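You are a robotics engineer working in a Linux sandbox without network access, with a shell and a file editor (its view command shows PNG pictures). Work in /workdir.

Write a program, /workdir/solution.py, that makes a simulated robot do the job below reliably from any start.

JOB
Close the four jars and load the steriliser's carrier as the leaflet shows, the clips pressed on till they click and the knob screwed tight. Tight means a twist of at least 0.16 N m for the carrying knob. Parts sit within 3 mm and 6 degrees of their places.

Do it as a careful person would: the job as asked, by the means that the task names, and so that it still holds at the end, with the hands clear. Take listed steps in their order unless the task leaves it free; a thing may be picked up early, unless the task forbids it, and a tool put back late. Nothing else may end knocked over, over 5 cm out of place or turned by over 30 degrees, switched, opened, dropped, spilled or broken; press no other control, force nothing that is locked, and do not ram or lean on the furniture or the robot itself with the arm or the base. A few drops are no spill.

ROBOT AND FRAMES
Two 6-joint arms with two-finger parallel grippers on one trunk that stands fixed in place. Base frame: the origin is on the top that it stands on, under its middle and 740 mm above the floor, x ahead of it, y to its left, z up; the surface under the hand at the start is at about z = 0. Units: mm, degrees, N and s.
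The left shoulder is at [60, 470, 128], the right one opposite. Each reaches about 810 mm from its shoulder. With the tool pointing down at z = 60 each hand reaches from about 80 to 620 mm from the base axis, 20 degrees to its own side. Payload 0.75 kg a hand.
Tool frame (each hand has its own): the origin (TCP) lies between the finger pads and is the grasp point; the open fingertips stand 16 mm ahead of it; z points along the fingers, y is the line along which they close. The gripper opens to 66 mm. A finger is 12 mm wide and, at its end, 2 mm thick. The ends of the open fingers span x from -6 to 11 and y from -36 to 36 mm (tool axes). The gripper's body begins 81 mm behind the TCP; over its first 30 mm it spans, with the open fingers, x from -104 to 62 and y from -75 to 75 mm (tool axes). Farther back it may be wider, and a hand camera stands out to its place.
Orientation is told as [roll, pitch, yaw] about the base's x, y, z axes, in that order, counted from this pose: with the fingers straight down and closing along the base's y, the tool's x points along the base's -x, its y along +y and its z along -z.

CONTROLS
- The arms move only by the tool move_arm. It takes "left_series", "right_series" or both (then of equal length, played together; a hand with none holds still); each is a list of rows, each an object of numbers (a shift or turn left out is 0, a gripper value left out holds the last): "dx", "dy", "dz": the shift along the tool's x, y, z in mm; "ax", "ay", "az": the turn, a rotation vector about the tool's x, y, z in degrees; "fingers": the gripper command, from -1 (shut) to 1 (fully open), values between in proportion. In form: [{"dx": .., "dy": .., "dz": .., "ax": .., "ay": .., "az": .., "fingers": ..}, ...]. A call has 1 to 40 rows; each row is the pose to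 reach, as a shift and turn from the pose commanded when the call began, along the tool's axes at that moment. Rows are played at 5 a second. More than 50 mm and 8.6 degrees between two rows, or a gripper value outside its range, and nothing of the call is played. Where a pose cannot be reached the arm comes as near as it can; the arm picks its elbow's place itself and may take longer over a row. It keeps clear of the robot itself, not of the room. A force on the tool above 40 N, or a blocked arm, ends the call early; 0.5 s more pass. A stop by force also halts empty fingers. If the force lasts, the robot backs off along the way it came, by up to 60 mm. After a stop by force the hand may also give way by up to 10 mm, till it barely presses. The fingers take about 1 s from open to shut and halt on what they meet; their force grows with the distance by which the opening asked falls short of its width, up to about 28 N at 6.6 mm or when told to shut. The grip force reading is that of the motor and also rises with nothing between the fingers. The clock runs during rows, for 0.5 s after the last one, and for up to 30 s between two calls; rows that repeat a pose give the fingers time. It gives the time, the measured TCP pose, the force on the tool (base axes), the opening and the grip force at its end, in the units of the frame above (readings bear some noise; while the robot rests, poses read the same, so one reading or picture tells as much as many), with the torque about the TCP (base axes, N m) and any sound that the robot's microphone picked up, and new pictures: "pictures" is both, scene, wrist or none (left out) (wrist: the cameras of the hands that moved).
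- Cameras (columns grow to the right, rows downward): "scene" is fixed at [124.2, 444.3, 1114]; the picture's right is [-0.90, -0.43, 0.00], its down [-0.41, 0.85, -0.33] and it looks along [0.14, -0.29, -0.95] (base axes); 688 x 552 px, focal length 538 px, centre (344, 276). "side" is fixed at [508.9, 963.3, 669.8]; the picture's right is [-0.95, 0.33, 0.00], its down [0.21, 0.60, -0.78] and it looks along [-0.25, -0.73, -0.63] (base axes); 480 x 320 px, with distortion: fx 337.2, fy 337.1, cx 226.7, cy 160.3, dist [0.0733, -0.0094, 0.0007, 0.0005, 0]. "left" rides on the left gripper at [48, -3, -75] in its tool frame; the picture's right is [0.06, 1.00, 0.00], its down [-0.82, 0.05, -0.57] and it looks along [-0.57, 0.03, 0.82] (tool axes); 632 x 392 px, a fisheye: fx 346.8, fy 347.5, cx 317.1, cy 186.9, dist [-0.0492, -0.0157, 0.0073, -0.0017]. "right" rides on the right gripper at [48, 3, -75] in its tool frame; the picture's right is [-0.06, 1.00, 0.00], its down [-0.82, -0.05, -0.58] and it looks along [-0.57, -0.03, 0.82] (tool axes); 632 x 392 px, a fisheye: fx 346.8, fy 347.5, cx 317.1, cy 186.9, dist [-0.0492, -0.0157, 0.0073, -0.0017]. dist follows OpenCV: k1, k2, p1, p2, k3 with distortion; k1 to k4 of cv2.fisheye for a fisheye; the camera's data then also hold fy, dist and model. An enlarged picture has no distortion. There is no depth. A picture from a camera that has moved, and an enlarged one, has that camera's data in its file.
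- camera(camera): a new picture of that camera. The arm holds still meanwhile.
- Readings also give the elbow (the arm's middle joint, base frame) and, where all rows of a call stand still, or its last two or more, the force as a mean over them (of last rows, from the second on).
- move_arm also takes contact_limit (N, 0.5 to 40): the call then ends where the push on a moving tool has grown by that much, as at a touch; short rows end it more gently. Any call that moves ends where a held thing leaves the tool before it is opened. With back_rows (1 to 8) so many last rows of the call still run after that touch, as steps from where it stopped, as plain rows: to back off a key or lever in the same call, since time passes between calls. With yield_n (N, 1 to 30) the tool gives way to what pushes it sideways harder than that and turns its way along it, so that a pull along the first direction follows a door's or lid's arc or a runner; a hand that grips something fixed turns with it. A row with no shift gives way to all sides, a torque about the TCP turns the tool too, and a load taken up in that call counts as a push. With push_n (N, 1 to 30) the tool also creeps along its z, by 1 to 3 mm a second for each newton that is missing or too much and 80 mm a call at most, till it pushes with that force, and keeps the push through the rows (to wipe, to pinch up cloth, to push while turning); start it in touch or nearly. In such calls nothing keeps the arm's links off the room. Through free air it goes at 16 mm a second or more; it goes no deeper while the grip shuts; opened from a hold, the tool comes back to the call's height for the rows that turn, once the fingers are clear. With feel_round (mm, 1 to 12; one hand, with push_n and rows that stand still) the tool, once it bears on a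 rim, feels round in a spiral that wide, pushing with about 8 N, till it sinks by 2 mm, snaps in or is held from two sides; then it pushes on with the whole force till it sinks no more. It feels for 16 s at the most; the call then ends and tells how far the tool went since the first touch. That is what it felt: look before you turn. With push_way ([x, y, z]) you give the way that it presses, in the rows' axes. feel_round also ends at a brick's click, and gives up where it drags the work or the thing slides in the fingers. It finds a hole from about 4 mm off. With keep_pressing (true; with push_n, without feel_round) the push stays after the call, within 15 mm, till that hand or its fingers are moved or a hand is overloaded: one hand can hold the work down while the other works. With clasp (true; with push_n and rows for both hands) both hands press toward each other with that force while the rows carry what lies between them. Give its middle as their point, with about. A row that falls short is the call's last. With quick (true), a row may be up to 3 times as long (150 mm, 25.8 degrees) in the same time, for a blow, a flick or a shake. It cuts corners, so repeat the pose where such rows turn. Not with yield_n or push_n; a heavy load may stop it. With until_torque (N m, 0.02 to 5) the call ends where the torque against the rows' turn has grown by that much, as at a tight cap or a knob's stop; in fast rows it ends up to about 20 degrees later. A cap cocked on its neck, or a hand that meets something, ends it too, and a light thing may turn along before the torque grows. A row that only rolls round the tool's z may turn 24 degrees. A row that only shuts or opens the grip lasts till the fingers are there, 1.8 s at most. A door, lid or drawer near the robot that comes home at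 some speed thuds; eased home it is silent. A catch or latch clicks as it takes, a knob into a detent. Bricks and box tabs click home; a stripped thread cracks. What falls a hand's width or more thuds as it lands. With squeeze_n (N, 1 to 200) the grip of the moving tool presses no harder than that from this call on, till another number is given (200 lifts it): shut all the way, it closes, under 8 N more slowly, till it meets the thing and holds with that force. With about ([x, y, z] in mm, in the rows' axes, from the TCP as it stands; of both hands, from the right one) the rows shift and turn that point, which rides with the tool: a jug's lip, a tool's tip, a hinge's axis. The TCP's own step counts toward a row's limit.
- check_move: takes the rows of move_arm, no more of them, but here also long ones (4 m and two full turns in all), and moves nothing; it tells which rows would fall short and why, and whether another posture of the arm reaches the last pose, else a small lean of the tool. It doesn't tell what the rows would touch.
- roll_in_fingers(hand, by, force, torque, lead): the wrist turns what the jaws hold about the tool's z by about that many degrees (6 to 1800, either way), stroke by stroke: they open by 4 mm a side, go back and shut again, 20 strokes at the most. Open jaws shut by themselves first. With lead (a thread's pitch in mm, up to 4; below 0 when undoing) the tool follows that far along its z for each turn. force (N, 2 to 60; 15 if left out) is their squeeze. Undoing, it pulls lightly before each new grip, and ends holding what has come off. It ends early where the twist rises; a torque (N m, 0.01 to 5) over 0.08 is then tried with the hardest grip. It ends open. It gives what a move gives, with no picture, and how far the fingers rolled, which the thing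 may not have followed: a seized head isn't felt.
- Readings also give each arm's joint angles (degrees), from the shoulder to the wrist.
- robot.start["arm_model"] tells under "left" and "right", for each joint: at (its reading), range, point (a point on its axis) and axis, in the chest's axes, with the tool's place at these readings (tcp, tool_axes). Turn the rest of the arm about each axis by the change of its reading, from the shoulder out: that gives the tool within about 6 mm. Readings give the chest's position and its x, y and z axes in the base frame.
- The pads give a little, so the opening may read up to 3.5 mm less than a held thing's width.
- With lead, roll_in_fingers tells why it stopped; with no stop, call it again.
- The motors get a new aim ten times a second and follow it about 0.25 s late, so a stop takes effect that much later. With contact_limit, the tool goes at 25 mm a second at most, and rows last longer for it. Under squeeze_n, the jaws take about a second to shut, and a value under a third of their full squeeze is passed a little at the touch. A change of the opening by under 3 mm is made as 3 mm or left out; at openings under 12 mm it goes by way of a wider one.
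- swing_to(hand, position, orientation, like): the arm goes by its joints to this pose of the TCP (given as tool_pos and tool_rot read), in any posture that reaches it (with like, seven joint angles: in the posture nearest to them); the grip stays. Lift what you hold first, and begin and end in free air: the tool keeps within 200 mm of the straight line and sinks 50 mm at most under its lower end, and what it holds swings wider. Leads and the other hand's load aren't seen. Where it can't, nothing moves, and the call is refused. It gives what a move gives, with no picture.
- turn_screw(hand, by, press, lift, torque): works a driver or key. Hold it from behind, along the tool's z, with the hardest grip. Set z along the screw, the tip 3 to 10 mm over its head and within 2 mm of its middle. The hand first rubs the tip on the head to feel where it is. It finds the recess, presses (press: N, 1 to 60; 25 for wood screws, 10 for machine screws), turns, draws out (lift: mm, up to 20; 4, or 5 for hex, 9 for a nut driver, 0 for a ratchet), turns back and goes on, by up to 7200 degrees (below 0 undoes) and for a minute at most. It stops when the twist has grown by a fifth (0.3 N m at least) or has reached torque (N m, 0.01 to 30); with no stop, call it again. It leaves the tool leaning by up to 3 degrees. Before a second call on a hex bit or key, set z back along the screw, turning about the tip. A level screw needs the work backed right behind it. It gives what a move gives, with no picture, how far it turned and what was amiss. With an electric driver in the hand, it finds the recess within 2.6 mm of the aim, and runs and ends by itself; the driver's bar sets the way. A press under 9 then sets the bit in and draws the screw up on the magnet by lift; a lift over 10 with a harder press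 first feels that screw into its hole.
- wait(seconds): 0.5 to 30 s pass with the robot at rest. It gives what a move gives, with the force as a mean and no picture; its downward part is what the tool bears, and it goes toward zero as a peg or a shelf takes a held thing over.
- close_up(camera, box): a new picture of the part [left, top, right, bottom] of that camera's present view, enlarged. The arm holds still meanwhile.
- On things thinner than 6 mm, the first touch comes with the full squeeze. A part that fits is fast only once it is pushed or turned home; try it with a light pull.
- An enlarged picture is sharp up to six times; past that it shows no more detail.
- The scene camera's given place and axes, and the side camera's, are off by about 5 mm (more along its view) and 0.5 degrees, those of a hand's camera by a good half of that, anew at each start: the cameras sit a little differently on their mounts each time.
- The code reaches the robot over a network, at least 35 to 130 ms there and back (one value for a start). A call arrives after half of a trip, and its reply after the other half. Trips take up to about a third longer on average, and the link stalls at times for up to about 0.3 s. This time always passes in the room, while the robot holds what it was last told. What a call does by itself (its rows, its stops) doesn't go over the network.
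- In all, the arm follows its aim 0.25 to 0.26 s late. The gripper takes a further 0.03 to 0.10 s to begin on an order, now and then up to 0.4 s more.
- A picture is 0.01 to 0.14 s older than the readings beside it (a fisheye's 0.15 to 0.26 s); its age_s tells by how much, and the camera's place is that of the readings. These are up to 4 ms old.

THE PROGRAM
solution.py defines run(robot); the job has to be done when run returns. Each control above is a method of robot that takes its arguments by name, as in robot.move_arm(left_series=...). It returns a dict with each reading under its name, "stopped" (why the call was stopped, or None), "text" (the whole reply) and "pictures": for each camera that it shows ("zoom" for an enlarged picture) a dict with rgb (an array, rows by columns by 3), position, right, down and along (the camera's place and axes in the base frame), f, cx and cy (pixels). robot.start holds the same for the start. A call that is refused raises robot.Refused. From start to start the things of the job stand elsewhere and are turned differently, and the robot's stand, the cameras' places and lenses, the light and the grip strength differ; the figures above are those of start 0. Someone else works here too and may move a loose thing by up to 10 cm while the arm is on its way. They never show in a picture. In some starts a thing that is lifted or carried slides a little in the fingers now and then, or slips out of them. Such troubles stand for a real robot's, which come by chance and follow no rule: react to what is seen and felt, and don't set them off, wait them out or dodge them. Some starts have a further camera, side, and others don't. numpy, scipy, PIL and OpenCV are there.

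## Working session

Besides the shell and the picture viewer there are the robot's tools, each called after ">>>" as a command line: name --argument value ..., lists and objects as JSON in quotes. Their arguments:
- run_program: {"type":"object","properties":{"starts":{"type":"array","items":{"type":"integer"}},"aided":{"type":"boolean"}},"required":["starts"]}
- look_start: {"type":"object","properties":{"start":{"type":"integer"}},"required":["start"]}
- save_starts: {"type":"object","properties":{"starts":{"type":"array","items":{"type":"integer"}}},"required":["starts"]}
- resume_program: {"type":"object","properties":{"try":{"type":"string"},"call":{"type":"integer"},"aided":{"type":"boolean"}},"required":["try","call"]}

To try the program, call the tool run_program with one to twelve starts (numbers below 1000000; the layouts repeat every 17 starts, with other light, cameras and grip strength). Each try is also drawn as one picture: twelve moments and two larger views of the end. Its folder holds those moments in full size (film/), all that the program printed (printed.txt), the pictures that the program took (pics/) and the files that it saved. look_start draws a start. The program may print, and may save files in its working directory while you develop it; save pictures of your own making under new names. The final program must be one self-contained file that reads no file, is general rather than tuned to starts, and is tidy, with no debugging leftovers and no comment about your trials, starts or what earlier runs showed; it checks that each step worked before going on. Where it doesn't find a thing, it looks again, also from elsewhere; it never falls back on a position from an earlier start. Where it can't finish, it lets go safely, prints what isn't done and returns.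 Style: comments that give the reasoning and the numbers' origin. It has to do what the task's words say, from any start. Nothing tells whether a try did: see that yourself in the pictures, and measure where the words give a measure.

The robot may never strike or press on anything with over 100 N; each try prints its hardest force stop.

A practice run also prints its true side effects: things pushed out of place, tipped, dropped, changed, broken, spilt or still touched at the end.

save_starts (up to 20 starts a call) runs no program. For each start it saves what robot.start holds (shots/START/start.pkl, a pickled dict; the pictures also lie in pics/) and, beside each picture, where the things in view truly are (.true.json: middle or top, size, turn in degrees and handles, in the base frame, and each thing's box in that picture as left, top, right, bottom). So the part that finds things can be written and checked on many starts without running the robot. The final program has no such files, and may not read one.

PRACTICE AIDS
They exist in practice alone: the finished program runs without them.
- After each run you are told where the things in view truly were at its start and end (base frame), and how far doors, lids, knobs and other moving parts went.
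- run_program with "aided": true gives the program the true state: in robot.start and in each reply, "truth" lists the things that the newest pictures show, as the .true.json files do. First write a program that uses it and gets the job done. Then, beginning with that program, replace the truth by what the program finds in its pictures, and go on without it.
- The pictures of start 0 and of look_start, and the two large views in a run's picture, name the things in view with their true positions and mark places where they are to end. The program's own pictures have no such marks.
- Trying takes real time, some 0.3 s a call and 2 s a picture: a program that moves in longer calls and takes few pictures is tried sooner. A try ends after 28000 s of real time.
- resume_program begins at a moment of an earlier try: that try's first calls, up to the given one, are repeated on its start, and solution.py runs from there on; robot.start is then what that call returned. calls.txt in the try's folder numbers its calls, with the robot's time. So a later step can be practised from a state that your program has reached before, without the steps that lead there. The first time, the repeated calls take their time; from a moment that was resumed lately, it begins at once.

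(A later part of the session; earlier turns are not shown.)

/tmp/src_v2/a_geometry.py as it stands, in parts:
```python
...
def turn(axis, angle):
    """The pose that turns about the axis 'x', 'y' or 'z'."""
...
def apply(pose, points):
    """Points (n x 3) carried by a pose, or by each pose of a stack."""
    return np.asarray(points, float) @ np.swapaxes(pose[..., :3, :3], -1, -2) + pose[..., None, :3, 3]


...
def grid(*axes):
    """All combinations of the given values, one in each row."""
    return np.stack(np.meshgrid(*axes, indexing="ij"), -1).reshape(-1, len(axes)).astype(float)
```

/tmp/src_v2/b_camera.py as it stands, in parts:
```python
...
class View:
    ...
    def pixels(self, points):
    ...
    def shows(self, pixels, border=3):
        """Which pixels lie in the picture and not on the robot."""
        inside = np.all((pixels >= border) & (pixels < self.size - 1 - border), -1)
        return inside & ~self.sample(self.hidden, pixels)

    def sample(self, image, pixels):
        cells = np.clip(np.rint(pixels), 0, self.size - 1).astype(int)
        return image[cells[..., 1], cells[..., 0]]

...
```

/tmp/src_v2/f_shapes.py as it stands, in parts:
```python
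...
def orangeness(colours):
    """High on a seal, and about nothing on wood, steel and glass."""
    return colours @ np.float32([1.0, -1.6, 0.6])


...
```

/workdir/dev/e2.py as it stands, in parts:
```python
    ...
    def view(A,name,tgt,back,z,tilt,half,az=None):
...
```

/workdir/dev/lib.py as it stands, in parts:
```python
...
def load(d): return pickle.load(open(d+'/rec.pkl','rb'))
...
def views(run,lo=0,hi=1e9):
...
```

```bash
cd /workdir && python3 mont.py /tmp/m.png 4 0.6 runs/062_start366/v0525_*.jpg runs/062_start367/v0562_*.jpg runs/062_start369/v0612_*.jpg runs/062_start370/v0486_*.jpg runs/062_start373/v0513_*.jpg runs/062_start374/v0513_*.jpg runs/062_start377/v0456_*.jpg runs/062_start376/v0481_*.jpg; grep -n -A8 'def has_hue' src/g_find.py; sed -n 1,125p src/g_find.py
```

```text
15:def has_hue(wanted, width, vivid=0.42):
16-    """The hue counts in full from the saturation vivid on."""
17-    def cue(colours):
18-        hue, saturation, _ = cv2.split(cv2.cvtColor(colours, cv2.COLOR_RGB2HSV))
19-        return close_to(wrap(hue - wanted), 0, width) * np.clip(1.4 * saturation / vivid - 0.4, 0, 1)
20-    return cue
21-
22-
23-def has_tint(red, blue, width):
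# ---------------------------------------------------------------------------------------------
# Finding things anywhere on the table
# ---------------------------------------------------------------------------------------------
# Colour proposes places, and the fit of the edges decides. Colours are first balanced so that the
# table has this one, which takes out each camera's cast and brightness.
TABLE_COLOUR = np.array([122.0, 138.0, 144.0])
PLAN_STEP = 2.0
PLAN_X, PLAN_Y = np.arange(-60, 860, PLAN_STEP), np.arange(-780, 780, PLAN_STEP)


def close_to(values, wanted, width):
    return np.exp(-0.5 * ((values - wanted) / width) ** 2)


def has_hue(wanted, width, vivid=0.42):
    """The hue counts in full from the saturation vivid on."""
    def cue(colours):
        hue, saturation, _ = cv2.split(cv2.cvtColor(colours, cv2.COLOR_RGB2HSV))
        return close_to(wrap(hue - wanted), 0, width) * np.clip(1.4 * saturation / vivid - 0.4, 0, 1)
    return cue


def has_tint(red, blue, width):
    """For pale things: red and blue are given as parts of green."""
    def cue(colours):
        r, g, b = cv2.split(colours + 4)
        return close_to(r / g, red, width) * close_to(b / g, blue, width)
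    return cue


def is_bright(colours):
    return np.clip((brightness(colours) - 148) / 25, 0, 1)


def is_dark(colours):
    return np.clip((100 - colours.mean(-1)) / 35, 0, 1)


def is_rough(colours):
    """Bare steel mirrors the table's colour, and shows only by its glints and shadows."""
    smooth = cv2.medianBlur(colours.clip(0, 255).astype(np.uint8), 21)
    return np.clip(length(colours - smooth) / 30 - 0.3, 0, 1)


class Rest:
    """A way to lie: the pose over the middle of the thing's patch of colour, that patch's height,
    and the turns about the upright that look different."""

    def __init__(self, pose, height, turns=np.arange(0, 360, 8)):
        self.pose, self.height, self.turns = pose, height, turns


class Kind:
    """What the things of one sort look like, and how they may lie.

    cue rates colours, and patch is the ring (inner and outer radius) that it fills. The rests in
    fallen, and fallen_cue, are only for a thing that may have slipped from the fingers. A thing
    counts as seen when its cue and its edges reach the first two numbers in enough. The third is
    for the edges in a close look, where chance fits do worse, but mirroring steel and glass too.
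    """

    def __init__(self, name, count, shape, cue, patch, enough, rests, fallen=(), fallen_cue=None, spread=12, step=2):
        self.name, self.count, self.shape, self.cue, self.patch = name, count, shape, cue, patch
        self.enough, self.rests, self.fallen, self.fallen_cue = enough, rests, fallen, fallen_cue or cue
        self.spread, self.step = spread, step
        self.points = np.vstack([[0, 0, 0], shape.edges[:, POINT]])


def upright(height, turns=(0,)):
    return Rest(np.eye(4), height, turns)


def overturned(angle, middle, height):
    """The pose of a thing that is tipped over, with this point of its axis at this height."""
    return shift(0, 0, height) @ turn("y", angle) @ shift(0, 0, -middle)


# The flange is wider than the body, so a jar on its side lifts its mouth by 2 degrees.
JAR_ON_SIDE = Rest(overturned(87.8, 40, 27.2), 45)
LID_ON_EDGE, LID_OVERTURNED = Rest(overturned(90, 11, 28.5), 12), Rest(overturned(180, 17, 0), 12, [0])
KNOB_ON_SIDE = Rest(overturned(90, 22, 18), 28)
CLIP_ON_SIDE = Rest(shift(0, 0, 7) @ turn("x", 90) @ shift(0, 0, 6), 7)
CLIP_ON_LEGS = Rest(shift(0, 0, 23.4), 7, np.arange(0, 180, 8))
WOOD = has_hue(33, 12)

LEAFLET = Kind("leaflet", 1, LEAFLET_SHAPE, is_bright, (0, 210), (0.1, 0.4),
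               [Rest(shift(-70), 60, np.arange(-15, 16, 3))], spread=112, step=8)
CARRIER = Kind("carrier", 1, CARRIER_SHAPE, has_tint(1.02, 0.98, 0.05), (0, 105), (0.3, 0.5, 0.5),
               [upright(16, np.arange(0, 90, 3))])
STAND = Kind("stand", 1, stand_shape(), WOOD, (0, 40), (0.6, 0.6), [upright(25, np.arange(0, 90, 6))])
RACK = Kind("rack", 1, RACK_SHAPE, WOOD, (0, 170), (0.06, 0.5), [upright(6, np.arange(0, 180, 4))], spread=96, step=8)
SEAL = Kind("seal", 4, seal_shape(), has_hue(16, 9), (22, 29), (0.35, 0.6, 0.48), [Rest(shift(0, 0, 16), 20)],
            [Rest(np.eye(4), 3)])
# The fruit is vivid in the open mouth, and dull through the glass of a jar that has fallen over.
JARS = [Kind(name + " jar", 1, JAR_SHAPE, has_hue(hue, width), (0, 25), (0.25, 0.35, 0.36), [upright(45), JAR_ON_SIDE],
             [Rest(overturned(180, 81, 0), 45, [0])], has_hue(hue, width, dull))
        for name, hue, width, dull in (("cherry", 358, 14, 0.25), ("bean", 100, 22, 0.16),
                                       ("mirabelle", 47, 10, 0.4), ("damson", 282, 25, 0.1))]
LID = Kind("lid", 4, LID_SHAPE, has_tint(0.92, 0.95, 0.04), (0, 28), (0.25, 0.6, 0.6), [upright(12)],
           [LID_OVERTURNED, LID_ON_EDGE])
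KNOB = Kind("knob", 1, KNOB_SHAPE, is_dark, (0, 18), (0.6, 0.55, 0.55), [upright(28)],
            [Rest(overturned(180, 33, 0), 28, [0]), KNOB_ON_SIDE])
THERMOMETER = Kind("thermometer", 1, THERMOMETER_SHAPE, has_hue(4, 12), (0, 9), (0.4, 0.6, 0.56),
                   [Rest(shift(0, 0, 6), 185, [0])], [Rest(overturned(89.5, 177, 8.5), 10, np.arange(0, 360, 2))])
CLIP = Kind("clip", 4, clip_shape(), is_rough, (0, 34), (0.19, 0.57, 0.48), [CLIP_ON_SIDE, CLIP_ON_LEGS],
            [Rest(shift(0, 0, 10.4) @ turn("x", 180), 7, np.arange(0, 180, 8))])
# Big and plain things come first, since what they cover is left out when looking for the rest.
KINDS = [CARRIER, LEAFLET, STAND, SEAL, RACK, *JARS, LID, KNOB, THERMOMETER, CLIP]


class Thing:
    def __init__(self, kind, pose):
        self.kind, self.pose = kind, pose

    @property
    def points(self):
        return apply(self.pose, self.kind.points)

    @property
    def middle(self):
        return (self.points.min(0) + self.points.max(0)) / 2

    def near(self, other, distance):
        return length(self.middle - other.middle) < distance
```

View /tmp/m.png

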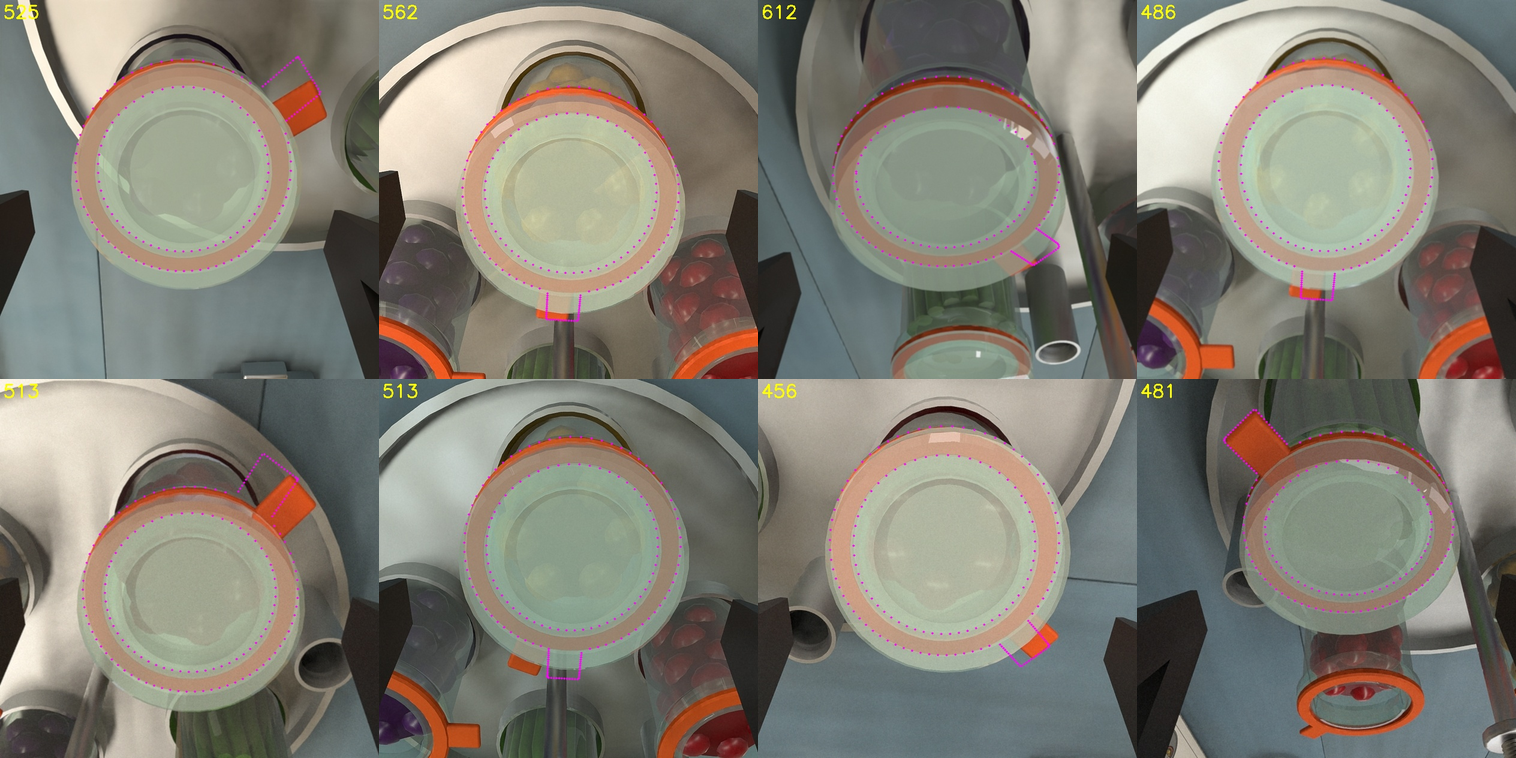

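```bash
cd /workdir && grep -nE 'TROUBLE|plan|LET GO|SQUARED|PRESSED|PLACED|CLIP|KNOB|TIGHT|EXAMINE|carrier now|measure|found|FAKE' runs/062_start369/out.txt | awk -F'[][]' '$2>=590' | cut -c1-210 | tail -150
```

```text
473:[711] plan [('right', 4, 45, [295.0, 4.0])] 2.96
474:[719] measure clip moved [ -1.07   3.77  -1.91   0.78   0.02 -11.09] score 0.15 seen 1.00
475:[721] measure clip moved [22.6  32.63  2.52 -0.38  0.12  0.19] score 0.21 seen 0.93
476:[721] TROUBLE the clip is not where it was ['  File "solution.py", line 2203, in look_at', '           ~~~~~~~~~~~~^^^^^^^^^^^^^^^^^^^^^^^^^^^^^', '    raise Lost(thing)']
478:[726]   found clip ['[185. -45.   7.] 0.37/0.61']
479:[732] EXAMINE clip [185.03 -45.05   7.01] {0} [] score 0.58 [171.99 -49.92   5.51  78.59 -49.7  -50.98] 88.93378998365628
481:[732] EXAMINE clip [185.03 -45.05   7.01] {0} [14, 30] score 0.58 [171.99 -49.92   5.51  78.59 -49.7  -50.98] 88.93378998365628
483:[732] plan [('right', 6, 60, [295.0, 4.0])] 3.01
484:[737] measure clip moved [ 0.83 -1.08  1.45 -0.25 -0.82  0.41] score 0.64 seen 1.00
486:[742] measure clip moved [-0.85 -0.88 -0.11  0.12 -0.04 -0.51] score 0.62 seen 0.56
494:[754] measure seal moved [-0.29 -0.   -0.2  -0.02  0.04  0.45] score 0.59 seen 0.99
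502:[769] measure clip moved [-0.14 -0.41 -1.18 -1.13  0.8   0.61] score 0.75 seen 1.00
503:[769] LET GO clip [0.5  0.7  1.39] 0.4452676918477039 1.0517162963030062
506:[771] measure seal moved [ 0.3   0.56 -0.15 -0.03  0.02  0.13] score 0.89 seen 0.19
507:[771] CLIP [0.5  0.7  1.39] 0.4452676918477039 1.0517162963030062
511:[778] PLACED clip [0. 0. 0.] 0.0 0.0 t 1278.0
513:[778] plan [('right', 24, 0, [510.0, -394.0]), ('right', 4, 45, [388.0, 5.0])] 3.62
514:[782] measure clip moved [-1.26 -1.25 -0.75 -0.27 -0.55 -0.47] score 0.76 seen 0.91
516:[787] measure clip moved [ 0.03  0.15  0.62  0.21 -0.22  0.22] score 0.74 seen 0.89
529:[805] plan [('right', 4, 45, [388.0, 5.0])] 2.51
530:[809] measure clip moved [-0.01 -0.3   0.31  0.12  0.22 -0.38] score 0.64 seen 1.00
532:[814] measure clip moved [-0.12  0.25  0.04 -0.07 -0.1  -1.2 ] score 0.64 seen 0.65
539:[824] measure seal moved [-0.59 -0.8  -0.79  0.07  0.02  0.76] score 0.39 seen 1.00
540:[826] measure seal moved [-0.32 -0.95 -0.69  0.07  0.04 -0.98] score 0.38 seen 1.00
541:[829] measure damson jar moved [ 2.92  2.84 -0.05  0.01 -0.02  0.  ] score 0.24 seen 0.90
542:[831] measure damson jar moved [ 0.54 -7.61 -0.05  0.01  0.01  0.07] score 0.23 seen 1.00
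543:[831] TROUBLE the damson jar is not where it was ['  File "solution.py", line 2203, in look_at', '           ~~~~~~~~~~~~^^^^^^^^^^^^^^^^^^^^^^^^^^^^^', '    raise Lost(thing)']
544:[845] carrier now [ 0.09 -0.15  0.    0.    0.   -0.01] 0.6959959985505564
545:[845] plan [('left', 30, 45, [433.0, 355.0]), ('left', 4, 45, [297.0, 98.0])] 4.83
546:[851] measure clip moved [-1.14  0.19  0.98  0.7   0.14  0.39] score 0.72 seen 1.00
549:[858] measure clip moved [ 0.  0.  0.  0.  0. -0.] score 0.00 seen 0.00
561:[876] plan [('left', 4, 45, [297.0, 98.0])] 2.59
562:[882] measure clip moved [-0.37 -0.   -0.03  0.59  0.35  0.68] score 0.73 seen 1.00
564:[887] measure clip moved [-0.31  0.57  0.01 -0.07 -0.1   0.93] score 0.72 seen 0.62
571:[897] measure seal moved [-0.66  0.76 -0.32 -0.06 -0.04  0.02] score 0.79 seen 1.00
578:[910] measure clip moved [-1.77  0.74 -0.39  0.69 -0.11  0.39] score 0.77 seen 1.00
579:[910] LET GO clip [-1.59 -0.73  1.81] 0.47052892923144896 0.31429974041807685
581:[912] measure seal moved [-1.02 -0.6  -0.63 -0.03 -0.05  1.09] score 0.85 seen 0.47
582:[912] CLIP [-0.59 -0.12  1.81] 0.47052892923144896 0.31429974041807685
589:[921] PLACED clip [0. 0. 0.] 0.0 0.0 t 1517.7
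591:[921] plan [('right', 4, 45, [388.0, 5.0])] 2.51
592:[930] measure clip moved [ 0.41 -0.19  0.3   0.95  0.2  -0.12] score 0.63 seen 1.00
594:[935] measure clip moved [ 0.07  0.47 -0.18 -0.2  -0.1  -1.46] score 0.64 seen 0.61
601:[945] measure seal moved [-0.67 -0.92 -0.78  0.08  0.02 -1.55] score 0.38 seen 1.00
602:[947] measure seal moved [-0.1  -0.78 -0.69  0.09  0.   -1.05] score 0.35 seen 1.00
603:[950] measure damson jar moved [ 2.84  3.   -0.01  0.    0.    0.  ] score 0.23 seen 0.93
604:[952] measure damson jar moved [ 4.43  1.02 -0.16  0.02  0.01 -0.  ] score 0.26 seen 0.88
605:[952] TROUBLE the damson jar is not where it was ['  File "solution.py", line 2203, in look_at', '           ~~~~~~~~~~~~^^^^^^^^^^^^^^^^^^^^^^^^^^^^^', '    raise Lost(thing)']
606:[966] carrier now [ 0.   -0.01  0.    0.    0.    0.  ] 0.7117025132882673
607:[966] plan [('right', 6, 60, [388.0, 5.0])] 2.8
608:[972] measure clip moved [-1.35 -8.82 -0.58 -1.2  -0.31 -0.07] score 0.64 seen 0.91
611:[979] measure clip moved [ 0.27  1.08  0.35  0.04  0.   -0.77] score 0.66 seen 0.53
618:[989] measure seal moved [-0.12 -1.1  -0.62 -0.03  0.06 -0.17] score 0.40 seen 1.00
619:[991] measure seal moved [ 0.24 -1.1  -0.6  -0.02  0.01  0.12] score 0.39 seen 1.00
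620:[994] measure damson jar moved [ 0.67  1.94  0.29 -0.02  0.05 -0.  ] score 0.31 seen 1.00
621:[996] measure damson jar moved [ 3.15  2.77 -0.29  0.   -0.03 -0.17] score 0.25 seen 1.00
622:[996] TROUBLE the damson jar is not where it was ['  File "solution.py", line 2203, in look_at', '           ~~~~~~~~~~~~^^^^^^^^^^^^^^^^^^^^^^^^^^^^^', '    raise Lost(thing)']
623:[1009] carrier now [ 0. -0.  0.  0.  0.  0.] 0.7083478474508402
625:[1016]   found damson jar []
626:[1022] EXAMINE damson jar [388.05   5.87  51.37] {0, 108, 12, 96} [] score 0.27 [395.29   1.68  11.1    1.21  -2.29  -1.18] 2.588372466665432
628:[1022] EXAMINE damson jar [388.05   5.87  51.37] {0, 108, 12, 96} [14, 30] score 0.29 [394.23 -16.49  21.26 -16.4    1.08  -3.41] 16.43388957256412
630:[1038]   found damson jar []
631:[1038]   found damson jar []
632:[1038]   found damson jar []
634:[1044]   found damson jar []
635:[1044]   found damson jar []
637:[1051]   found damson jar []
638:[1051]   found damson jar []
640:[1054]   found damson jar []
641:[1054]   found damson jar []
643:[1061]   found damson jar []
644:[1061]   found damson jar []
646:[1065]   found damson jar []
647:[1065]   found damson jar []
649:[1071]   found damson jar []
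650:[1071]   found damson jar []
652:[1074]   found damson jar []
653:[1074]   found damson jar []
655:[1077]   found damson jar []
656:[1077]   found damson jar []
658:[1083]   found damson jar []
659:[1083]   found damson jar []
661:[1089]   found damson jar []
662:[1089]   found damson jar []
664:[1095]   found damson jar []
665:[1095]   found damson jar []
667:[1098]   found damson jar []
668:[1098]   found damson jar []
670:[1104]   found damson jar []
671:[1104]   found damson jar []
673:[1107]   found damson jar []
674:[1107]   found damson jar []
676:[1110]   found damson jar []
677:[1110]   found damson jar []
679:[1114]   found damson jar []
680:[1114]   found damson jar []
682:[1121]   found damson jar []
683:[1121]   found damson jar []
685:[1124]   found damson jar []
686:[1124]   found damson jar []
688:[1131]   found damson jar []
689:[1131]   found damson jar []
691:[1134]   found damson jar []
692:[1134]   found damson jar []
694:[1141]   found damson jar []
695:[1141]   found damson jar ['[385.  -2.  39.] 0.35/0.26']
696:[1157]   found damson jar []
697:[1157]   found damson jar []
699:[1162]   found damson jar []
700:[1162]   found damson jar []
702:[1169]   found damson jar []
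703:[1169]   found damson jar []
705:[1172]   found damson jar []
706:[1172]   found damson jar []
708:[1179]   found damson jar []
709:[1179]   found damson jar []
711:[1183]   found damson jar []
712:[1183]   found damson jar []
714:[1189]   found damson jar []
715:[1189]   found damson jar []
717:[1192]   found damson jar []
718:[1192]   found damson jar []
720:[1195]   found damson jar []
721:[1195]   found damson jar []
723:[1201]   found damson jar []
724:[1201]   found damson jar []
726:[1207]   found damson jar []
727:[1207]   found damson jar []
729:[1213]   found damson jar []
730:[1213]   found damson jar []
732:[1216]   found damson jar []
733:[1216]   found damson jar []
735:[1223]   found damson jar []
736:[1223]   found damson jar []
738:[1226]   found damson jar []
739:[1226]   found damson jar []
741:[1229]   found damson jar []
742:[1229]   found damson jar []
744:[1233]   found damson jar []
745:[1233]   found damson jar []
747:[1240]   found damson jar []
748:[1240]   found damson jar []
750:[1243]   found damson jar []
751:[1243]   found damson jar []
753:[1250]   found damson jar []
754:[1250]   found damson jar []
756:[1253]   found damson jar []
757:[1253]   found damson jar []
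759:[1260]   found damson jar []
760:[1260]   found damson jar ['[389.   4.  29.] 0.35/0.31']
```

```bash
cd /workdir && python3 mont.py /tmp/m.png 3 0.7 runs/062_start369/v0824_*.jpg runs/062_start369/v0829_*.jpg runs/062_start369/v0945_*.jpg runs/062_start369/v0754_*.jpg runs/062_start369/v1022_*.jpg; grep -h "measure seal" runs/060*/out.txt runs/054*/out.txt runs/053*/out.txt runs/062*/out.txt | awk '{for(i=1;i<=NF;i++) if($i=="score") print substr($(i+1),1,3)}' | sort | uniq -c; sed -n 125,222p src/g_find.py; cat src/e_edges.py
```

```text
      6 0.0
      5 0.1
      7 0.3
      4 0.4
     17 0.5
     58 0.6
    219 0.7
    166 0.8
    864 0.9
      1 1.0

    def shape_from(self, eye):
        end_on = abs(unit(eye - self.middle) @ self.pose[:3, 2]) > 0.75
        return FLANGE_SHAPE if self.kind in JARS and end_on else self.kind.shape

    def blocks(self):
        yaw, top = bearing(self.pose[:3, 0]), self.points[:, 2].max()
        if self.kind is CARRIER:
            (x, y, _), tube = apply(self.pose, [[0, 0, 0], [0, TUBE_Y, 0]])
            return [block(x, y, FLOOR, 107), block(x, y, RIM_TOP, 107, wall=4.1), block(*tube[:2], TUBE_TOP, 11.2),
                    block(x, y, WASHER_TOP, 9), block(x, y, STUD_TOP, 4),
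                    *(block(*ring[:2, 3], RING_TOP, 29.8, wall=1.9) for ring in self.pose @ RINGS)]
        if self.kind is LEAFLET:    # steps that cover its slope and its back leg
            return [block(*apply(self.pose, [[150 + front / 2, 0, 0]])[0, :2], (front + 15) * 1.73, 0,
                          (150 - front / 2, 212), yaw) for front in range(0, 150, 15)]
        if self.kind is SEAL and lean(self.pose) < 10:
            ring, tab = apply(self.pose, [[0, 0, 0], [34, 0, 0]])
            return [block(*ring[:2], top, 28.6), block(*tab[:2], top, 7)]
        if self.kind in (*JARS, LID, KNOB, THERMOMETER) and lean(self.pose) < 10:
            return [block(*self.middle[:2], top, np.ptp(self.points[:, 0]) / 2)]
        centre, size, angle = cv2.minAreaRect(self.points[:, :2].astype(np.float32))
        return [block(*centre, 16 if self.kind is RACK else top, 0, np.divide(size, 2), angle)]


def plan_view(view, height):
    """The balanced colours on a level plane, seen from above, and where the picture shows them."""
    def make():
        pixels = view.pixels(grid(PLAN_X, PLAN_Y, [height])).reshape(len(PLAN_X), len(PLAN_Y), 2)
        soft = view.layer("soft", lambda: cv2.GaussianBlur(view.colours, (0, 0), 1.0))
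        colours, shown = cv2.remap(soft, pixels.astype(np.float32), None, cv2.INTER_LINEAR), view.shows(pixels)
        middle = shown & (np.abs(PLAN_X - 330) < 280)[:, None] & (np.abs(PLAN_Y) < 580)
        bluer = colours[middle] if middle.any() else TABLE_COLOUR[None]
        bluer = bluer[bluer[:, 2] - bluer[:, 0] >= np.median(bluer[:, 2] - bluer[:, 0])]
        return (colours * TABLE_COLOUR / np.median(bluer, 0)).astype(np.float32), shown, pixels
    return view.layer(("plan", height), make)


def off_table(view):
    """For each place of the plan, how far it lies beyond the table's edge; below 0 on the table."""
    def make():
        colours, shown, _ = plan_view(view, 0)
        bare = shown & (has_tint(0.887, 1.042, 0.05)(colours) > 0.3) & (colours[..., 1] > 80)
        wide = cv2.morphologyEx(bare.astype(np.uint8), cv2.MORPH_OPEN, np.ones((13, 13)))
        outline = np.zeros_like(wide)
        if wide.any():
            cv2.fillConvexPoly(outline, cv2.convexHull(cv2.findNonZero(wide)), 1)
        beyond = PLAN_STEP * (ndimage.distance_transform_edt(1 - outline) - ndimage.distance_transform_edt(outline))
        robot = np.min([beside(PLAN_X[:, None], PLAN_Y, part) for part in ROBOT_BLOCKS], 0)
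        return np.where(robot > 5, beyond, np.inf)
    return view.layer("table", make)


def patches(kind, cue, view, cover, height):
    """The places where the kind's colour makes its patch at this height, and how clearly it does."""
    inner, outer = kind.patch
    colours, _, pixels = plan_view(view, height)
    span = np.arange(-(outer + 20) // PLAN_STEP, (outer + 20) // PLAN_STEP + 1) * PLAN_STEP
    radius = np.hypot(span[:, None], span)
    patch = (radius >= inner) & (radius <= outer)
    round_it = (radius < inner - 6) | (np.abs(radius - outer - 12) < 6)
    # A tall thing may lean out over the edge, while the floor's pattern would pass for low ones.
    free = cover.shows(pixels) & (off_table(view) < min(20, 3 * height - 30))
    kernel = patch / patch.sum() - round_it / round_it.sum()
    rating = cv2.filter2D(cue(colours).astype(np.float32) * free, -1, kernel) * free
    peaks = np.argwhere((rating == ndimage.maximum_filter(rating, outer)) & (rating > kind.enough[0]))
    clearest = peaks[np.argsort(-rating[tuple(peaks.T)])][:3 * kind.count]
    return [(PLAN_X[i], PLAN_Y[j], rating[i, j]) for i, j in clearest]


def search(kind, view, others, fallen=False):
    """The things of this kind that the view may show beside the others, the surest first.

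    Each comes with the margin by which its edges fit better than they have to.
    """
    rests, cue = ([*kind.rests, *kind.fallen], kind.fallen_cue) if fallen else (kind.rests, kind.cue)
    cover = view.at(view.pose)
    for other in others:
        if {kind, other.kind} not in ({SEAL, RACK}, {THERMOMETER, STAND}):
            cover.hide(other.points, 4 * view.scale(other.pose))
    found = []
    for height in {rest.height for rest in rests}:
        for x, y, clearness in patches(kind, cue, view, cover, height):
            fits = {rest: locate(kind.shape, cover, shift(x, y) @ turn("z", rest.turns) @ rest.pose,
                                 [3 * kind.step, 3 * kind.step, 6, 0.4, 0.4, 10], kind.spread, kind.step)
                    for rest in rests if rest.height == height}
            rest = max(fits, key=lambda rest: fits[rest].score + 0.08 * (rest is rests[0]))
            # Its height is better known from how it rests than from its size in the picture.
            fit, sight = fits[rest], fits[rest].pose[:3, 3] - view.eye
            thing = Thing(kind, shift(*(sight * (rest.pose[2, 3] - fit.pose[2, 3]) / sight[2])) @ fit.pose)
            thing.cue, thing.score, thing.seen = clearness, fit.score, fit.seen  # DEV
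            found.append((thing, fit.score - kind.enough[1] - (fit.seen < 0.45), fit.score + 0.3 * clearness))
    view.layers = {"table": off_table(view)}      # the others are large, and few are needed twice
    found.sort(key=lambda entry: (entry[1] < 0, -entry[2]))
    return [(thing, margin) for i, (thing, margin, _) in enumerate(found)
            if not any(thing.near(better, 25) for better, _, _ in found[:i])]


def tab_turn(view, pose):
# ---------------------------------------------------------------------------------------------
# Finding a shape's pose by its edges
# ---------------------------------------------------------------------------------------------
# A shape is a table of samples along its edges. A row holds the point, the edge's direction, the
# normals of the two faces that meet there, and how much the sample counts when none, one or both
# of these faces look at the camera.
POINT, ALONG, FACE_A, FACE_B, COUNTS = (slice(i, i + 3) for i in range(0, 15, 3))
SHARP, SOFT, OUTLINE, HOLLOW, UNSEEN = (0, 1, 1), (0, 1, 0.4), (0, 1, 0), (0, 0, 0.5), (0, 0, 0)


def edge(start, end, face_a, face_b, counts, step=2.5):
    start, end = np.array(start, float), np.array(end, float)
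    parts = max(1, round(length(end - start) / step))
    return np.array([[*(start + (end - start) * (i + 0.5) / parts), *unit(end - start), *face_a, *face_b, *counts]
                     for i in range(parts)])


def moved(pose, edges):
    """The samples carried by a pose, or a copy of them for each pose of a stack."""
    vectors = edges[:, :12].reshape(-1, 3) @ np.swapaxes(pose[..., :3, :3], -1, -2)
    vectors[..., ::4, :] += pose[..., None, :3, 3]
    vectors = vectors.reshape(-1, 12)
    return np.hstack([vectors, np.tile(edges[:, COUNTS], (len(vectors) // len(edges), 1))])


def lathe(*profile, step=2.5):
    """A round body; its profile of (radius, height, counts) runs up the outside and down the inside."""
    corners = np.array([[radius, 0, height] for radius, height, _ in profile], float)
    faces = unit(np.cross([0, 1, 0], np.diff(corners, axis=0)))
    edges = []
    for corner, (_, _, counts), below, above in zip(corners[1:], profile[1:], faces, faces[1:]):
        if any(counts):
            angles = np.linspace(0, 360, max(16, round(2 * np.pi * corner[0] / step)), endpoint=False)
            edges.append(moved(turn("z", angles), np.array([[*corner, 0, 1, 0, *below, *above, *counts]])))
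    # A smooth side has an edge only where it turns away from the camera.
    for start, end, face, (_, _, counts) in zip(corners, corners[1:], faces, profile[1:]):
        if face[0] > 0.7 and length(end - start) > 3 and any(counts):
            halves = apply(turn("z", [-5, 5]), [face])[:, 0]
            edges.append(moved(turn("z", np.arange(0, 360, 10)), edge(start, end, *halves, OUTLINE, step)))
    return np.vstack(edges)


def prism(corners, low, high, counts=SHARP, step=2.5):
    """A polygon, given anticlockwise, drawn out from one height to another."""
    corners = np.array(corners, float)
    ahead = np.roll(corners, -1, 0)
    faces = unit(np.cross(np.pad(ahead - corners, [(0, 0), (0, 1)]), [0, 0, 1]))
    edges = []
    for a, b, face, before in zip(corners, ahead, faces, np.roll(faces, 1, 0)):
        edges += [edge([*a, z], [*b, z], face, [0, 0, up], counts, step) for z, up in ((low, -1), (high, 1))]
        bend = np.cross(before, face)[2]
        edges.append(edge([*a, low], [*a, high], before, face,
                          counts if bend > 0.5 else OUTLINE if bend > 0 else HOLLOW if bend < -0.5 else UNSEEN, step))
    return np.vstack(edges)


def cuboid(left, right, front, back, low, high, counts=SHARP, step=2.5):
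    return prism([(left, front), (right, front), (right, back), (left, back)], low, high, counts, step)


def unobstructed(points, eye, pillars):
    """Which points the eye sees past these upright cylinders (x, y, radius, top)."""
    free = np.ones(len(points), bool)
    sight = eye - points
    for x, y, radius, top in pillars:
        offset = [x, y] - points[:, :2]
        below_top = np.clip((top - points[:, 2]) / np.maximum(sight[:, 2], 1e-6), 0, 1)
        nearest = np.clip(np.sum(offset * sight[:, :2], 1) / (length(sight[:, :2]) ** 2 + 1e-6), 0, below_top)
        free &= (below_top == 0) | (length(offset - nearest[:, None] * sight[:, :2]) > radius)
    return free


class Shape:
    """The edges of a thing. With a tone, a measure of its colour, only rises of that tone count.

    What lies behind a clear thing may outdo its tone.
    """

    def __init__(self, *edges, tone=None, clear=False):
        self.edges = np.vstack(edges)
        self.tone, self.clear = tone, clear

    def outline(self, view, pose, pillars=()):
        """The samples that face the camera, how much each counts, and which of them nothing hides."""
        sight = apply(inverse(pose), [view.eye]) - self.edges[:, POINT]
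        facing = sum(np.sum(sight * self.edges[:, face], 1) > 0 for face in (FACE_A, FACE_B))
        counts = np.choose(facing, self.edges[:, COUNTS].T)
        edges, counts = self.edges[counts > 0], counts[counts > 0]
        points = apply(pose, edges[:, POINT])
        return edges, counts, view.shows(view.pixels(points)) & unobstructed(points, view.eye, pillars)

    def image(self, view):
        return view.layer(self.tone, lambda: cv2.GaussianBlur(
            view.colours if self.tone is None else self.tone(view.colours).astype(np.float32), (0, 0), 0.6))


def project(view, poses, edges):
    """Each sample's pixel, and the direction in the picture that leads out across its edge."""
    pixels, ahead, outward = (view.pixels(apply(poses, edges[:, POINT] + 0.1 * way))
                              for way in (0, edges[:, ALONG], edges[:, FACE_A] + edges[:, FACE_B]))
    across = unit(ahead - pixels)[..., ::-1] * [1, -1]
    return pixels, across * np.copysign(1, np.sum(across * (outward - pixels), -1))[..., None]


def nearest_edges(image, pixels, across, width):
    """How far across each sample the likeliest edge lies (pixels), and how steep it is."""
    steps = np.arange(-round(5 * width) - 3, round(5 * width) + 4) / 2
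    aside = np.array([-1.5, 0, 1.5])[:, None, None, None] * (across[:, None, ::-1] * [1, -1])
    places = (pixels[:, None] + steps[:, None] * across[:, None] + aside).astype(np.float32)
    strips = [cv2.remap(image, strip, None, cv2.INTER_CUBIC, borderMode=cv2.BORDER_REPLICATE) for strip in places]
    profile = sum(strips) / 3
    slope, lengthwise = profile[:, :-2] - profile[:, 2:], (strips[2] - strips[0])[:, 1:-1] / 3
    slope, lengthwise = ((length(slope), length(lengthwise)) if image.ndim == 3
                         else (np.maximum(slope, 0), np.abs(lengthwise)))
    slope = np.sqrt(np.maximum(slope ** 2 - (2 * lengthwise) ** 2, 0))     # drops edges over 27 degrees askew
    before, here, after = slope[:, :-2], slope[:, 1:-1], slope[:, 2:]
    peaks = np.sqrt(here) * ((here > before) & (here >= after)) * np.exp(-0.5 * (steps[2:-2] / width) ** 2)
    best = np.arange(len(pixels)), peaks.argmax(1)
    between_steps = 0.25 * (before - after)[best] / np.minimum((before + after - 2 * here)[best], -1e-6)
    return steps[2:-2][best[1]] + np.clip(between_steps, -0.25, 0.25), here[best] * (peaks[best] > 0)


class Fit:
    """The pose, close to a first guess, at which a shape's edges lie on those in the views.

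    doubt holds the guess's six standard deviations, or, in columns, the ways in which it may be
    wrong. count is the number of samples in sight, seen their share of all, and score the share of
    them that lie on an edge. weight is the inverse covariance that the pictures alone give.
    """

    FAINT, CLEAR = 1.2, 6.0     # steepness (grey levels per pixel) of picture noise and of a sure edge
    SCATTER = 0.1               # pixels; what is left of the errors when all samples are averaged

    def __init__(self, shape, views, guess, doubt, start=None, widths=(3, 2, 1.4, 1, 1), pillars=()):
        modes = np.diag(doubt) if np.ndim(doubt) == 1 else doubt
        self.pose = guess if start is None else start
        amounts = np.linalg.lstsq(modes, gap(self.pose, guess), rcond=None)[0]
        for width in widths:
            slopes, misses, steep, counts, total = map(np.concatenate, zip(
                *(self.compare(shape, view, width, pillars) for view in views)))
            sure = np.clip((steep - self.FAINT) / (self.CLEAR - self.FAINT), 0, 1) ** 0.5
            step = np.zeros(len(amounts))
            for _ in range(4):
                left = misses - slopes @ modes @ step
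                weights = counts * sure / (1 + (2 * left / width) ** 2) / (total.mean() * (width * self.SCATTER) ** 2)
                self.weight = slopes.T * weights @ slopes
                step = np.linalg.solve(modes.T @ self.weight @ modes + np.eye(len(step)),
                                       modes.T @ (slopes.T @ (weights * misses)) - amounts)
            amounts += step
            self.pose = nudge(guess, modes @ amounts)
        self.score = np.sum(counts * sure * np.exp(-0.5 * (left / widths[-1]) ** 2)) / max(counts.sum(), 1e-6)
        self.count, self.seen = counts.sum(), counts.sum() / total.sum()
        self.shape, self.views, self.widths, self.pillars = shape, views, widths, pillars

    def judged(self):
        """Once the tone has found a clear thing's pose, edges of any colour count for half of its score."""
        if self.shape.clear:
            plain = Fit(Shape(self.shape.edges), self.views, self.pose, [0.25] * 6,
                        widths=self.widths[-4:], pillars=self.pillars)
            self.score = (self.score + plain.score) / 2
        return self

    def compare(self, shape, view, width, pillars):
        edges, counts, free = shape.outline(view, self.pose, pillars)
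        pixels, across = project(view, self.pose, edges)
        nudged = view.pixels(apply(nudge(self.pose, 0.01 * np.eye(6)), edges[:, POINT]))
        slopes = np.sum((nudged - pixels) * across, -1).T / 0.01
        misses, steep = nearest_edges(shape.image(view), np.clip(pixels, -9, 9999), across, width)
        return slopes, misses, steep, counts * free, [counts.sum()]


def edge_field(image, hidden, blur):
    """At each pixel, the edges nearby as a vector; colour edges have no sign, so their angle is doubled."""
    image = cv2.GaussianBlur(image, (0, 0), max(0.5, blur / 3))
    right, down = (cv2.Sobel(image, cv2.CV_32F, *order, scale=max(1, blur / 2) / 8) for order in ((1, 0), (0, 1)))
    if image.ndim == 3:
        dot = functools.partial(np.einsum, "ijk,ijk->ij")
        field = np.dstack([dot(right, right) - dot(down, down), 2 * dot(right, down)])
        field /= length(field)[..., None] + (0.6 * Fit.CLEAR) ** 2
    else:
        field = -np.dstack([right, down])
        field /= length(field)[..., None] + Fit.CLEAR
    return cv2.GaussianBlur(field * ~hidden[..., None], (0, 0), blur)


def scan(shape, view, guesses, shifts, step, keep, pillars):
    """Try each guess at each shift, which lie step mm apart, and give the best few poses."""
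    blur = max(1.0, round(1.1 * step * view.scale(guesses[0])) / 2)
    image, origins = shape.image(view), np.array(guesses)[:, :3, 3]
    reach = length(shape.edges[:, POINT]).max() + length(shifts).max() + 4 * step
    bounds = view.pixels(grid(*np.linspace(origins.min(0) - reach, origins.max(0) + reach, 3).T))
    low = np.clip(bounds.min(0), 0, view.size - 8).astype(int)
    high = np.clip(bounds.max(0), 0, view.size).astype(int) + 8
    window = np.s_[low[1]:high[1], low[0]:high[0]]
    field = edge_field(image[window], view.hidden[window], blur)
    scores = []
    for guess in guesses:
        edges, counts, _ = shape.outline(view, guess)
        few = np.random.default_rng(0).permutation(len(edges))[:220]
        points = apply(guess, edges[few, POINT])
        counts = counts[few] * unobstructed(points, view.eye, pillars) / counts[few].sum()
        right, down = project(view, guess, edges[few])[1].T
        expected = [right * right - down * down, 2 * right * down] if image.ndim == 3 else [right, down]
        places = (view.pixels(points + shifts[:, None]) - low).astype(np.float32)
        found = cv2.remap(field, places, None, cv2.INTER_LINEAR)
        scores.append(found.reshape(len(shifts), -1) @ (np.transpose(expected) * counts[:, None]).ravel())
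    poses = (shift(*shifts.T) @ np.array(guesses)[:, None]).reshape(-1, 4, 4)
    order = np.argsort(-np.ravel(scores))[:400]
    marks = apply(poses[order], shape.edges[::len(shape.edges) // 12, POINT])
    best = []
    for i in range(len(order)):
        if len(best) < keep and all(length(marks[i] - marks[j]).max() > 2.1 * step for j in best):
            best.append(i)
    return poses[order[best]]


def locate(shape, view, guesses, doubt, spread, step, plane=np.eye(3), keep=3, pillars=(), centred=False):
    """The best fit within spread mm of the guesses, along the first two columns of plane.

    The doubt is counted from the first guess if centred, else from each pose that the scan finds.
    """
    span = np.arange(-round(spread / step), round(spread / step) + 1) * step
    scale = view.scale(guesses[0])
    last = max(1.0, 0.3 * scale)    # the shapes are true to about 0.3 mm
    widths = [*np.geomspace(max(0.8 * step * scale, 2 * last), last, 5), last]
    fits = [Fit(shape, [view], guesses[0] if centred else start, doubt, start, widths, pillars)
            for start in scan(shape, view, guesses, grid(span, span, [0]) @ plane.T, step, keep, pillars)]
    return max(fits, key=lambda fit: fit.score)


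def about(point, pose, doubt):
    """The ways in which a pose may be wrong, if it turns about this point and not its origin."""
    return gap(shift(*point) @ to_pose(0.01 * np.diag(doubt)) @ shift(*-np.asarray(point)) @ pose, pose).T / 0.01
```

View /tmp/m.png

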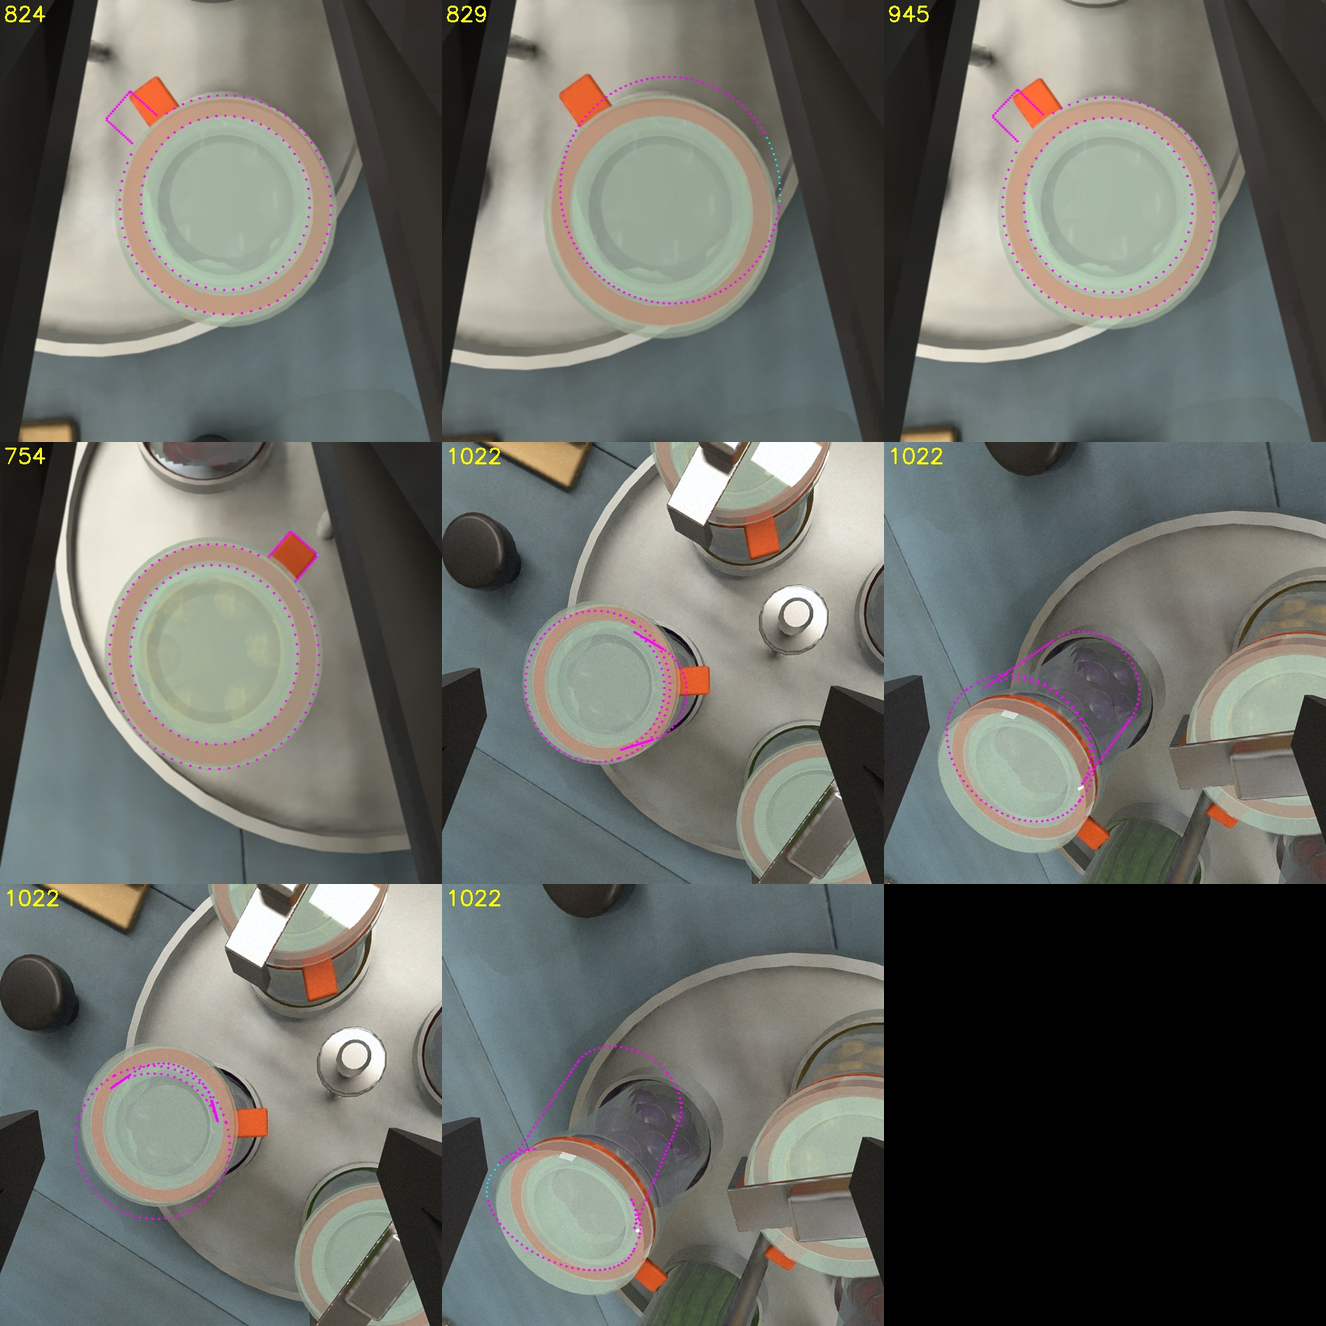

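```bash
cd /workdir && nproc && free -g | head -2 && cat > /tmp/sealset.py <<'EOF'
import glob,re,pickle,os,numpy as np
out=[]
for d in sorted(glob.glob('runs/05[34]_*')+glob.glob('runs/06[02]_*')):
    lines=open(d+'/out.txt').read().splitlines()
    meas={};placed={'seal':0,'lid':0,'clip':0,'jar':0};
    for i,l in enumerate(lines):
        m=re.match(r'\[(\d+)\] PLACED (?:\w+ )?(seal|lid|clip|jar)',l)
        if m: placed[m[2]]+=1
        m=re.match(r'\[(\d+)\] measure seal .*score ([\d.]+) seen ([\d.]+)',l)
        if m:
            nxt=' '.join(lines[i+1:i+2])
            stage='bare' if placed['seal']<4 else 'clip' if placed['lid']==4 else 'underlid' if 'UNDER' in nxt else 'lidhost'
            if stage=='clip' and 'CLIP' in nxt: stage='underclip'
            meas[int(m[1])]=(stage,float(m[2]),float(m[3]))
    with open(d+'/views.pkl','rb') as f:
        while True:
            try: c,v,pose,pil=pickle.load(f)
            except EOFError: break
            if c in meas: out.append((os.path.basename(d),c,*meas[c],v,pose,pil))
pickle.dump(out,open('/tmp/seals.pkl','wb'))
import collections
for s in ('bare','lidhost','underlid','clip','underclip'):
    sc=np.array([o[3] for o in out if o[2]==s and o[4]>0.1]);print(s,len(sc),np.percentile(sc,[0,1,5,25,50]).round(2))
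EOF
python3 /tmp/sealset.py; ls -la /tmp/seals.pkl
```

```text
2
               total        used        free      shared  buff/cache   available
Mem:               3           0           3           0           0           3
bare 687 [0.   0.11 0.95 0.96 0.97]
lidhost 200 [0.09 0.54 0.74 0.91 0.94]
underlid 56 [0.58 0.59 0.62 0.71 0.76]
clip 209 [0.35 0.38 0.54 0.7  0.74]
underclip 188 [0.35 0.5  0.61 0.76 0.8 ]
-rw-r--r-- 1 agent agent 752216919 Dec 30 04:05 /tmp/seals.pkl
```

```bash
cd /workdir && cat > /tmp/lib.py <<'EOF'
import glob,pickle,sys
def log(*a): pass
def show(*a,**k): pass
SAVE={}
exec(''.join(open(f).read() for f in sorted(glob.glob('/workdir/src/[a-z]_*.py'))))
np.set_printoptions(suppress=True,precision=2,linewidth=220)
def unpack(d):
    v=object.__new__(View);v.__dict__.update(d);v.rgb=cv2.imdecode(d['rgb'],1);v.layers={}
    v.hidden=np.unpackbits(d['hidden'])[:v.rgb.shape[0]*v.rgb.shape[1]].reshape(v.rgb.shape[:2])>0
    return v
EOF
cat > /tmp/t1.py <<'EOF'
exec(open('/tmp/lib.py').read())
S=pickle.load(open('/tmp/seals.pkl','rb'))
angles=np.arange(-180,180)
def samples(view,pose):
    ring,tabs=(view.pixels(apply(pose@turn('z',angles),grid(*spans,[2.5]))) for spans in (([25.8],[0]),([32,35,38],[-4,-2,0,2,4])))
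    return view.sample(view.colours,ring),view.shows(ring),view.sample(view.colours,tabs),view.shows(tabs)
R=[]
for run,c,stage,score,seen,v,pose,pil in S:
    R.append((run,c,stage,score,seen,*samples(unpack(v),pose)))
pickle.dump(R,open('/tmp/tabs.pkl','wb'))
for st in('bare','lidhost','underlid','clip','underclip'):
    rows=[]
    for run,c,stage,score,seen,ring,rs,tab,ts in R:
        if stage==st and score>0.66 and ts[180].mean()>0.8 and rs.any():
            h=cv2.cvtColor(ring,cv2.COLOR_RGB2HSV)[rs];t=cv2.cvtColor(tab,cv2.COLOR_RGB2HSV)[180]
            rows.append([np.median(h[:,0]),np.median(h[:,1]),np.median(orangeness(ring[rs])),np.median(t[:,0]),np.median(t[:,1]),np.median(orangeness(tab[180])),np.median(t[:,0])-np.median(h[:,0])])
    print(st,len(rows));print(np.percentile(rows,[0,2,50,98,100],axis=0))
EOF
python3 /tmp/t1.py
```

```text
bare 677
[[ 14.91   0.58  55.6   14.78   0.53  49.4   -2.67]
 [ 15.39   0.67  70.45  15.5    0.63  67.33  -0.92]
 [ 16.96   0.82  96.8   17.01   0.82  97.2    0.08]
 [ 20.25   0.87 115.45  20.71   0.88 116.8    1.26]
 [ 23.7    0.88 119.2   24.64   0.88 120.2    2.21]]
lidhost 182
[[ 14.92   0.59  56.2   14.81   0.64  69.4   -2.9 ]
 [ 15.38   0.69  72.42  15.56   0.67  75.05  -1.16]
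 [ 17.21   0.83  98.9   17.28   0.84  99.2    0.08]
 [ 20.51   0.87 114.95  20.24   0.88 114.35   1.  ]
 [ 23.49   0.89 120.2   22.03   0.89 118.8    1.6 ]]
underlid 48
[[ 16.36   0.25   7.    14.92   0.14  -9.   -13.69]
 [ 17.57   0.26   7.    15.74   0.2   -3.74 -13.51]
 [ 24.25   0.31  19.9   17.2    0.82  79.2   -5.75]
 [ 30.77   0.39  30.83  41.65   0.85 104.1   16.92]
 [ 30.77   0.48  37.6   52.17   0.87 112.    22.94]]
clip 164
[[ 18.69   0.2    8.6   14.79   0.17  -2.6  -12.1 ]
 [ 20.     0.24  11.9   15.23   0.34  13.34 -11.04]
 [ 23.75   0.32  22.    16.63   0.83  90.3   -7.01]
 [ 27.98   0.4   34.6   30.61   0.88 113.7    6.89]
 [ 29.39   0.42  41.8   41.54   0.89 118.    18.27]]
underclip 110
[[ 18.1    0.15   1.    15.08   0.14  -2.6  -18.55]
 [ 18.47   0.19   4.64  15.38   0.2    1.27 -15.19]
 [ 24.69   0.29  17.9   17.02   0.82  85.6   -7.75]
 [ 32.14   0.39  33.31  36.26   0.86 111.28  14.19]
 [ 36.36   0.4   38.6   40.65   0.86 114.6   16.24]]
```

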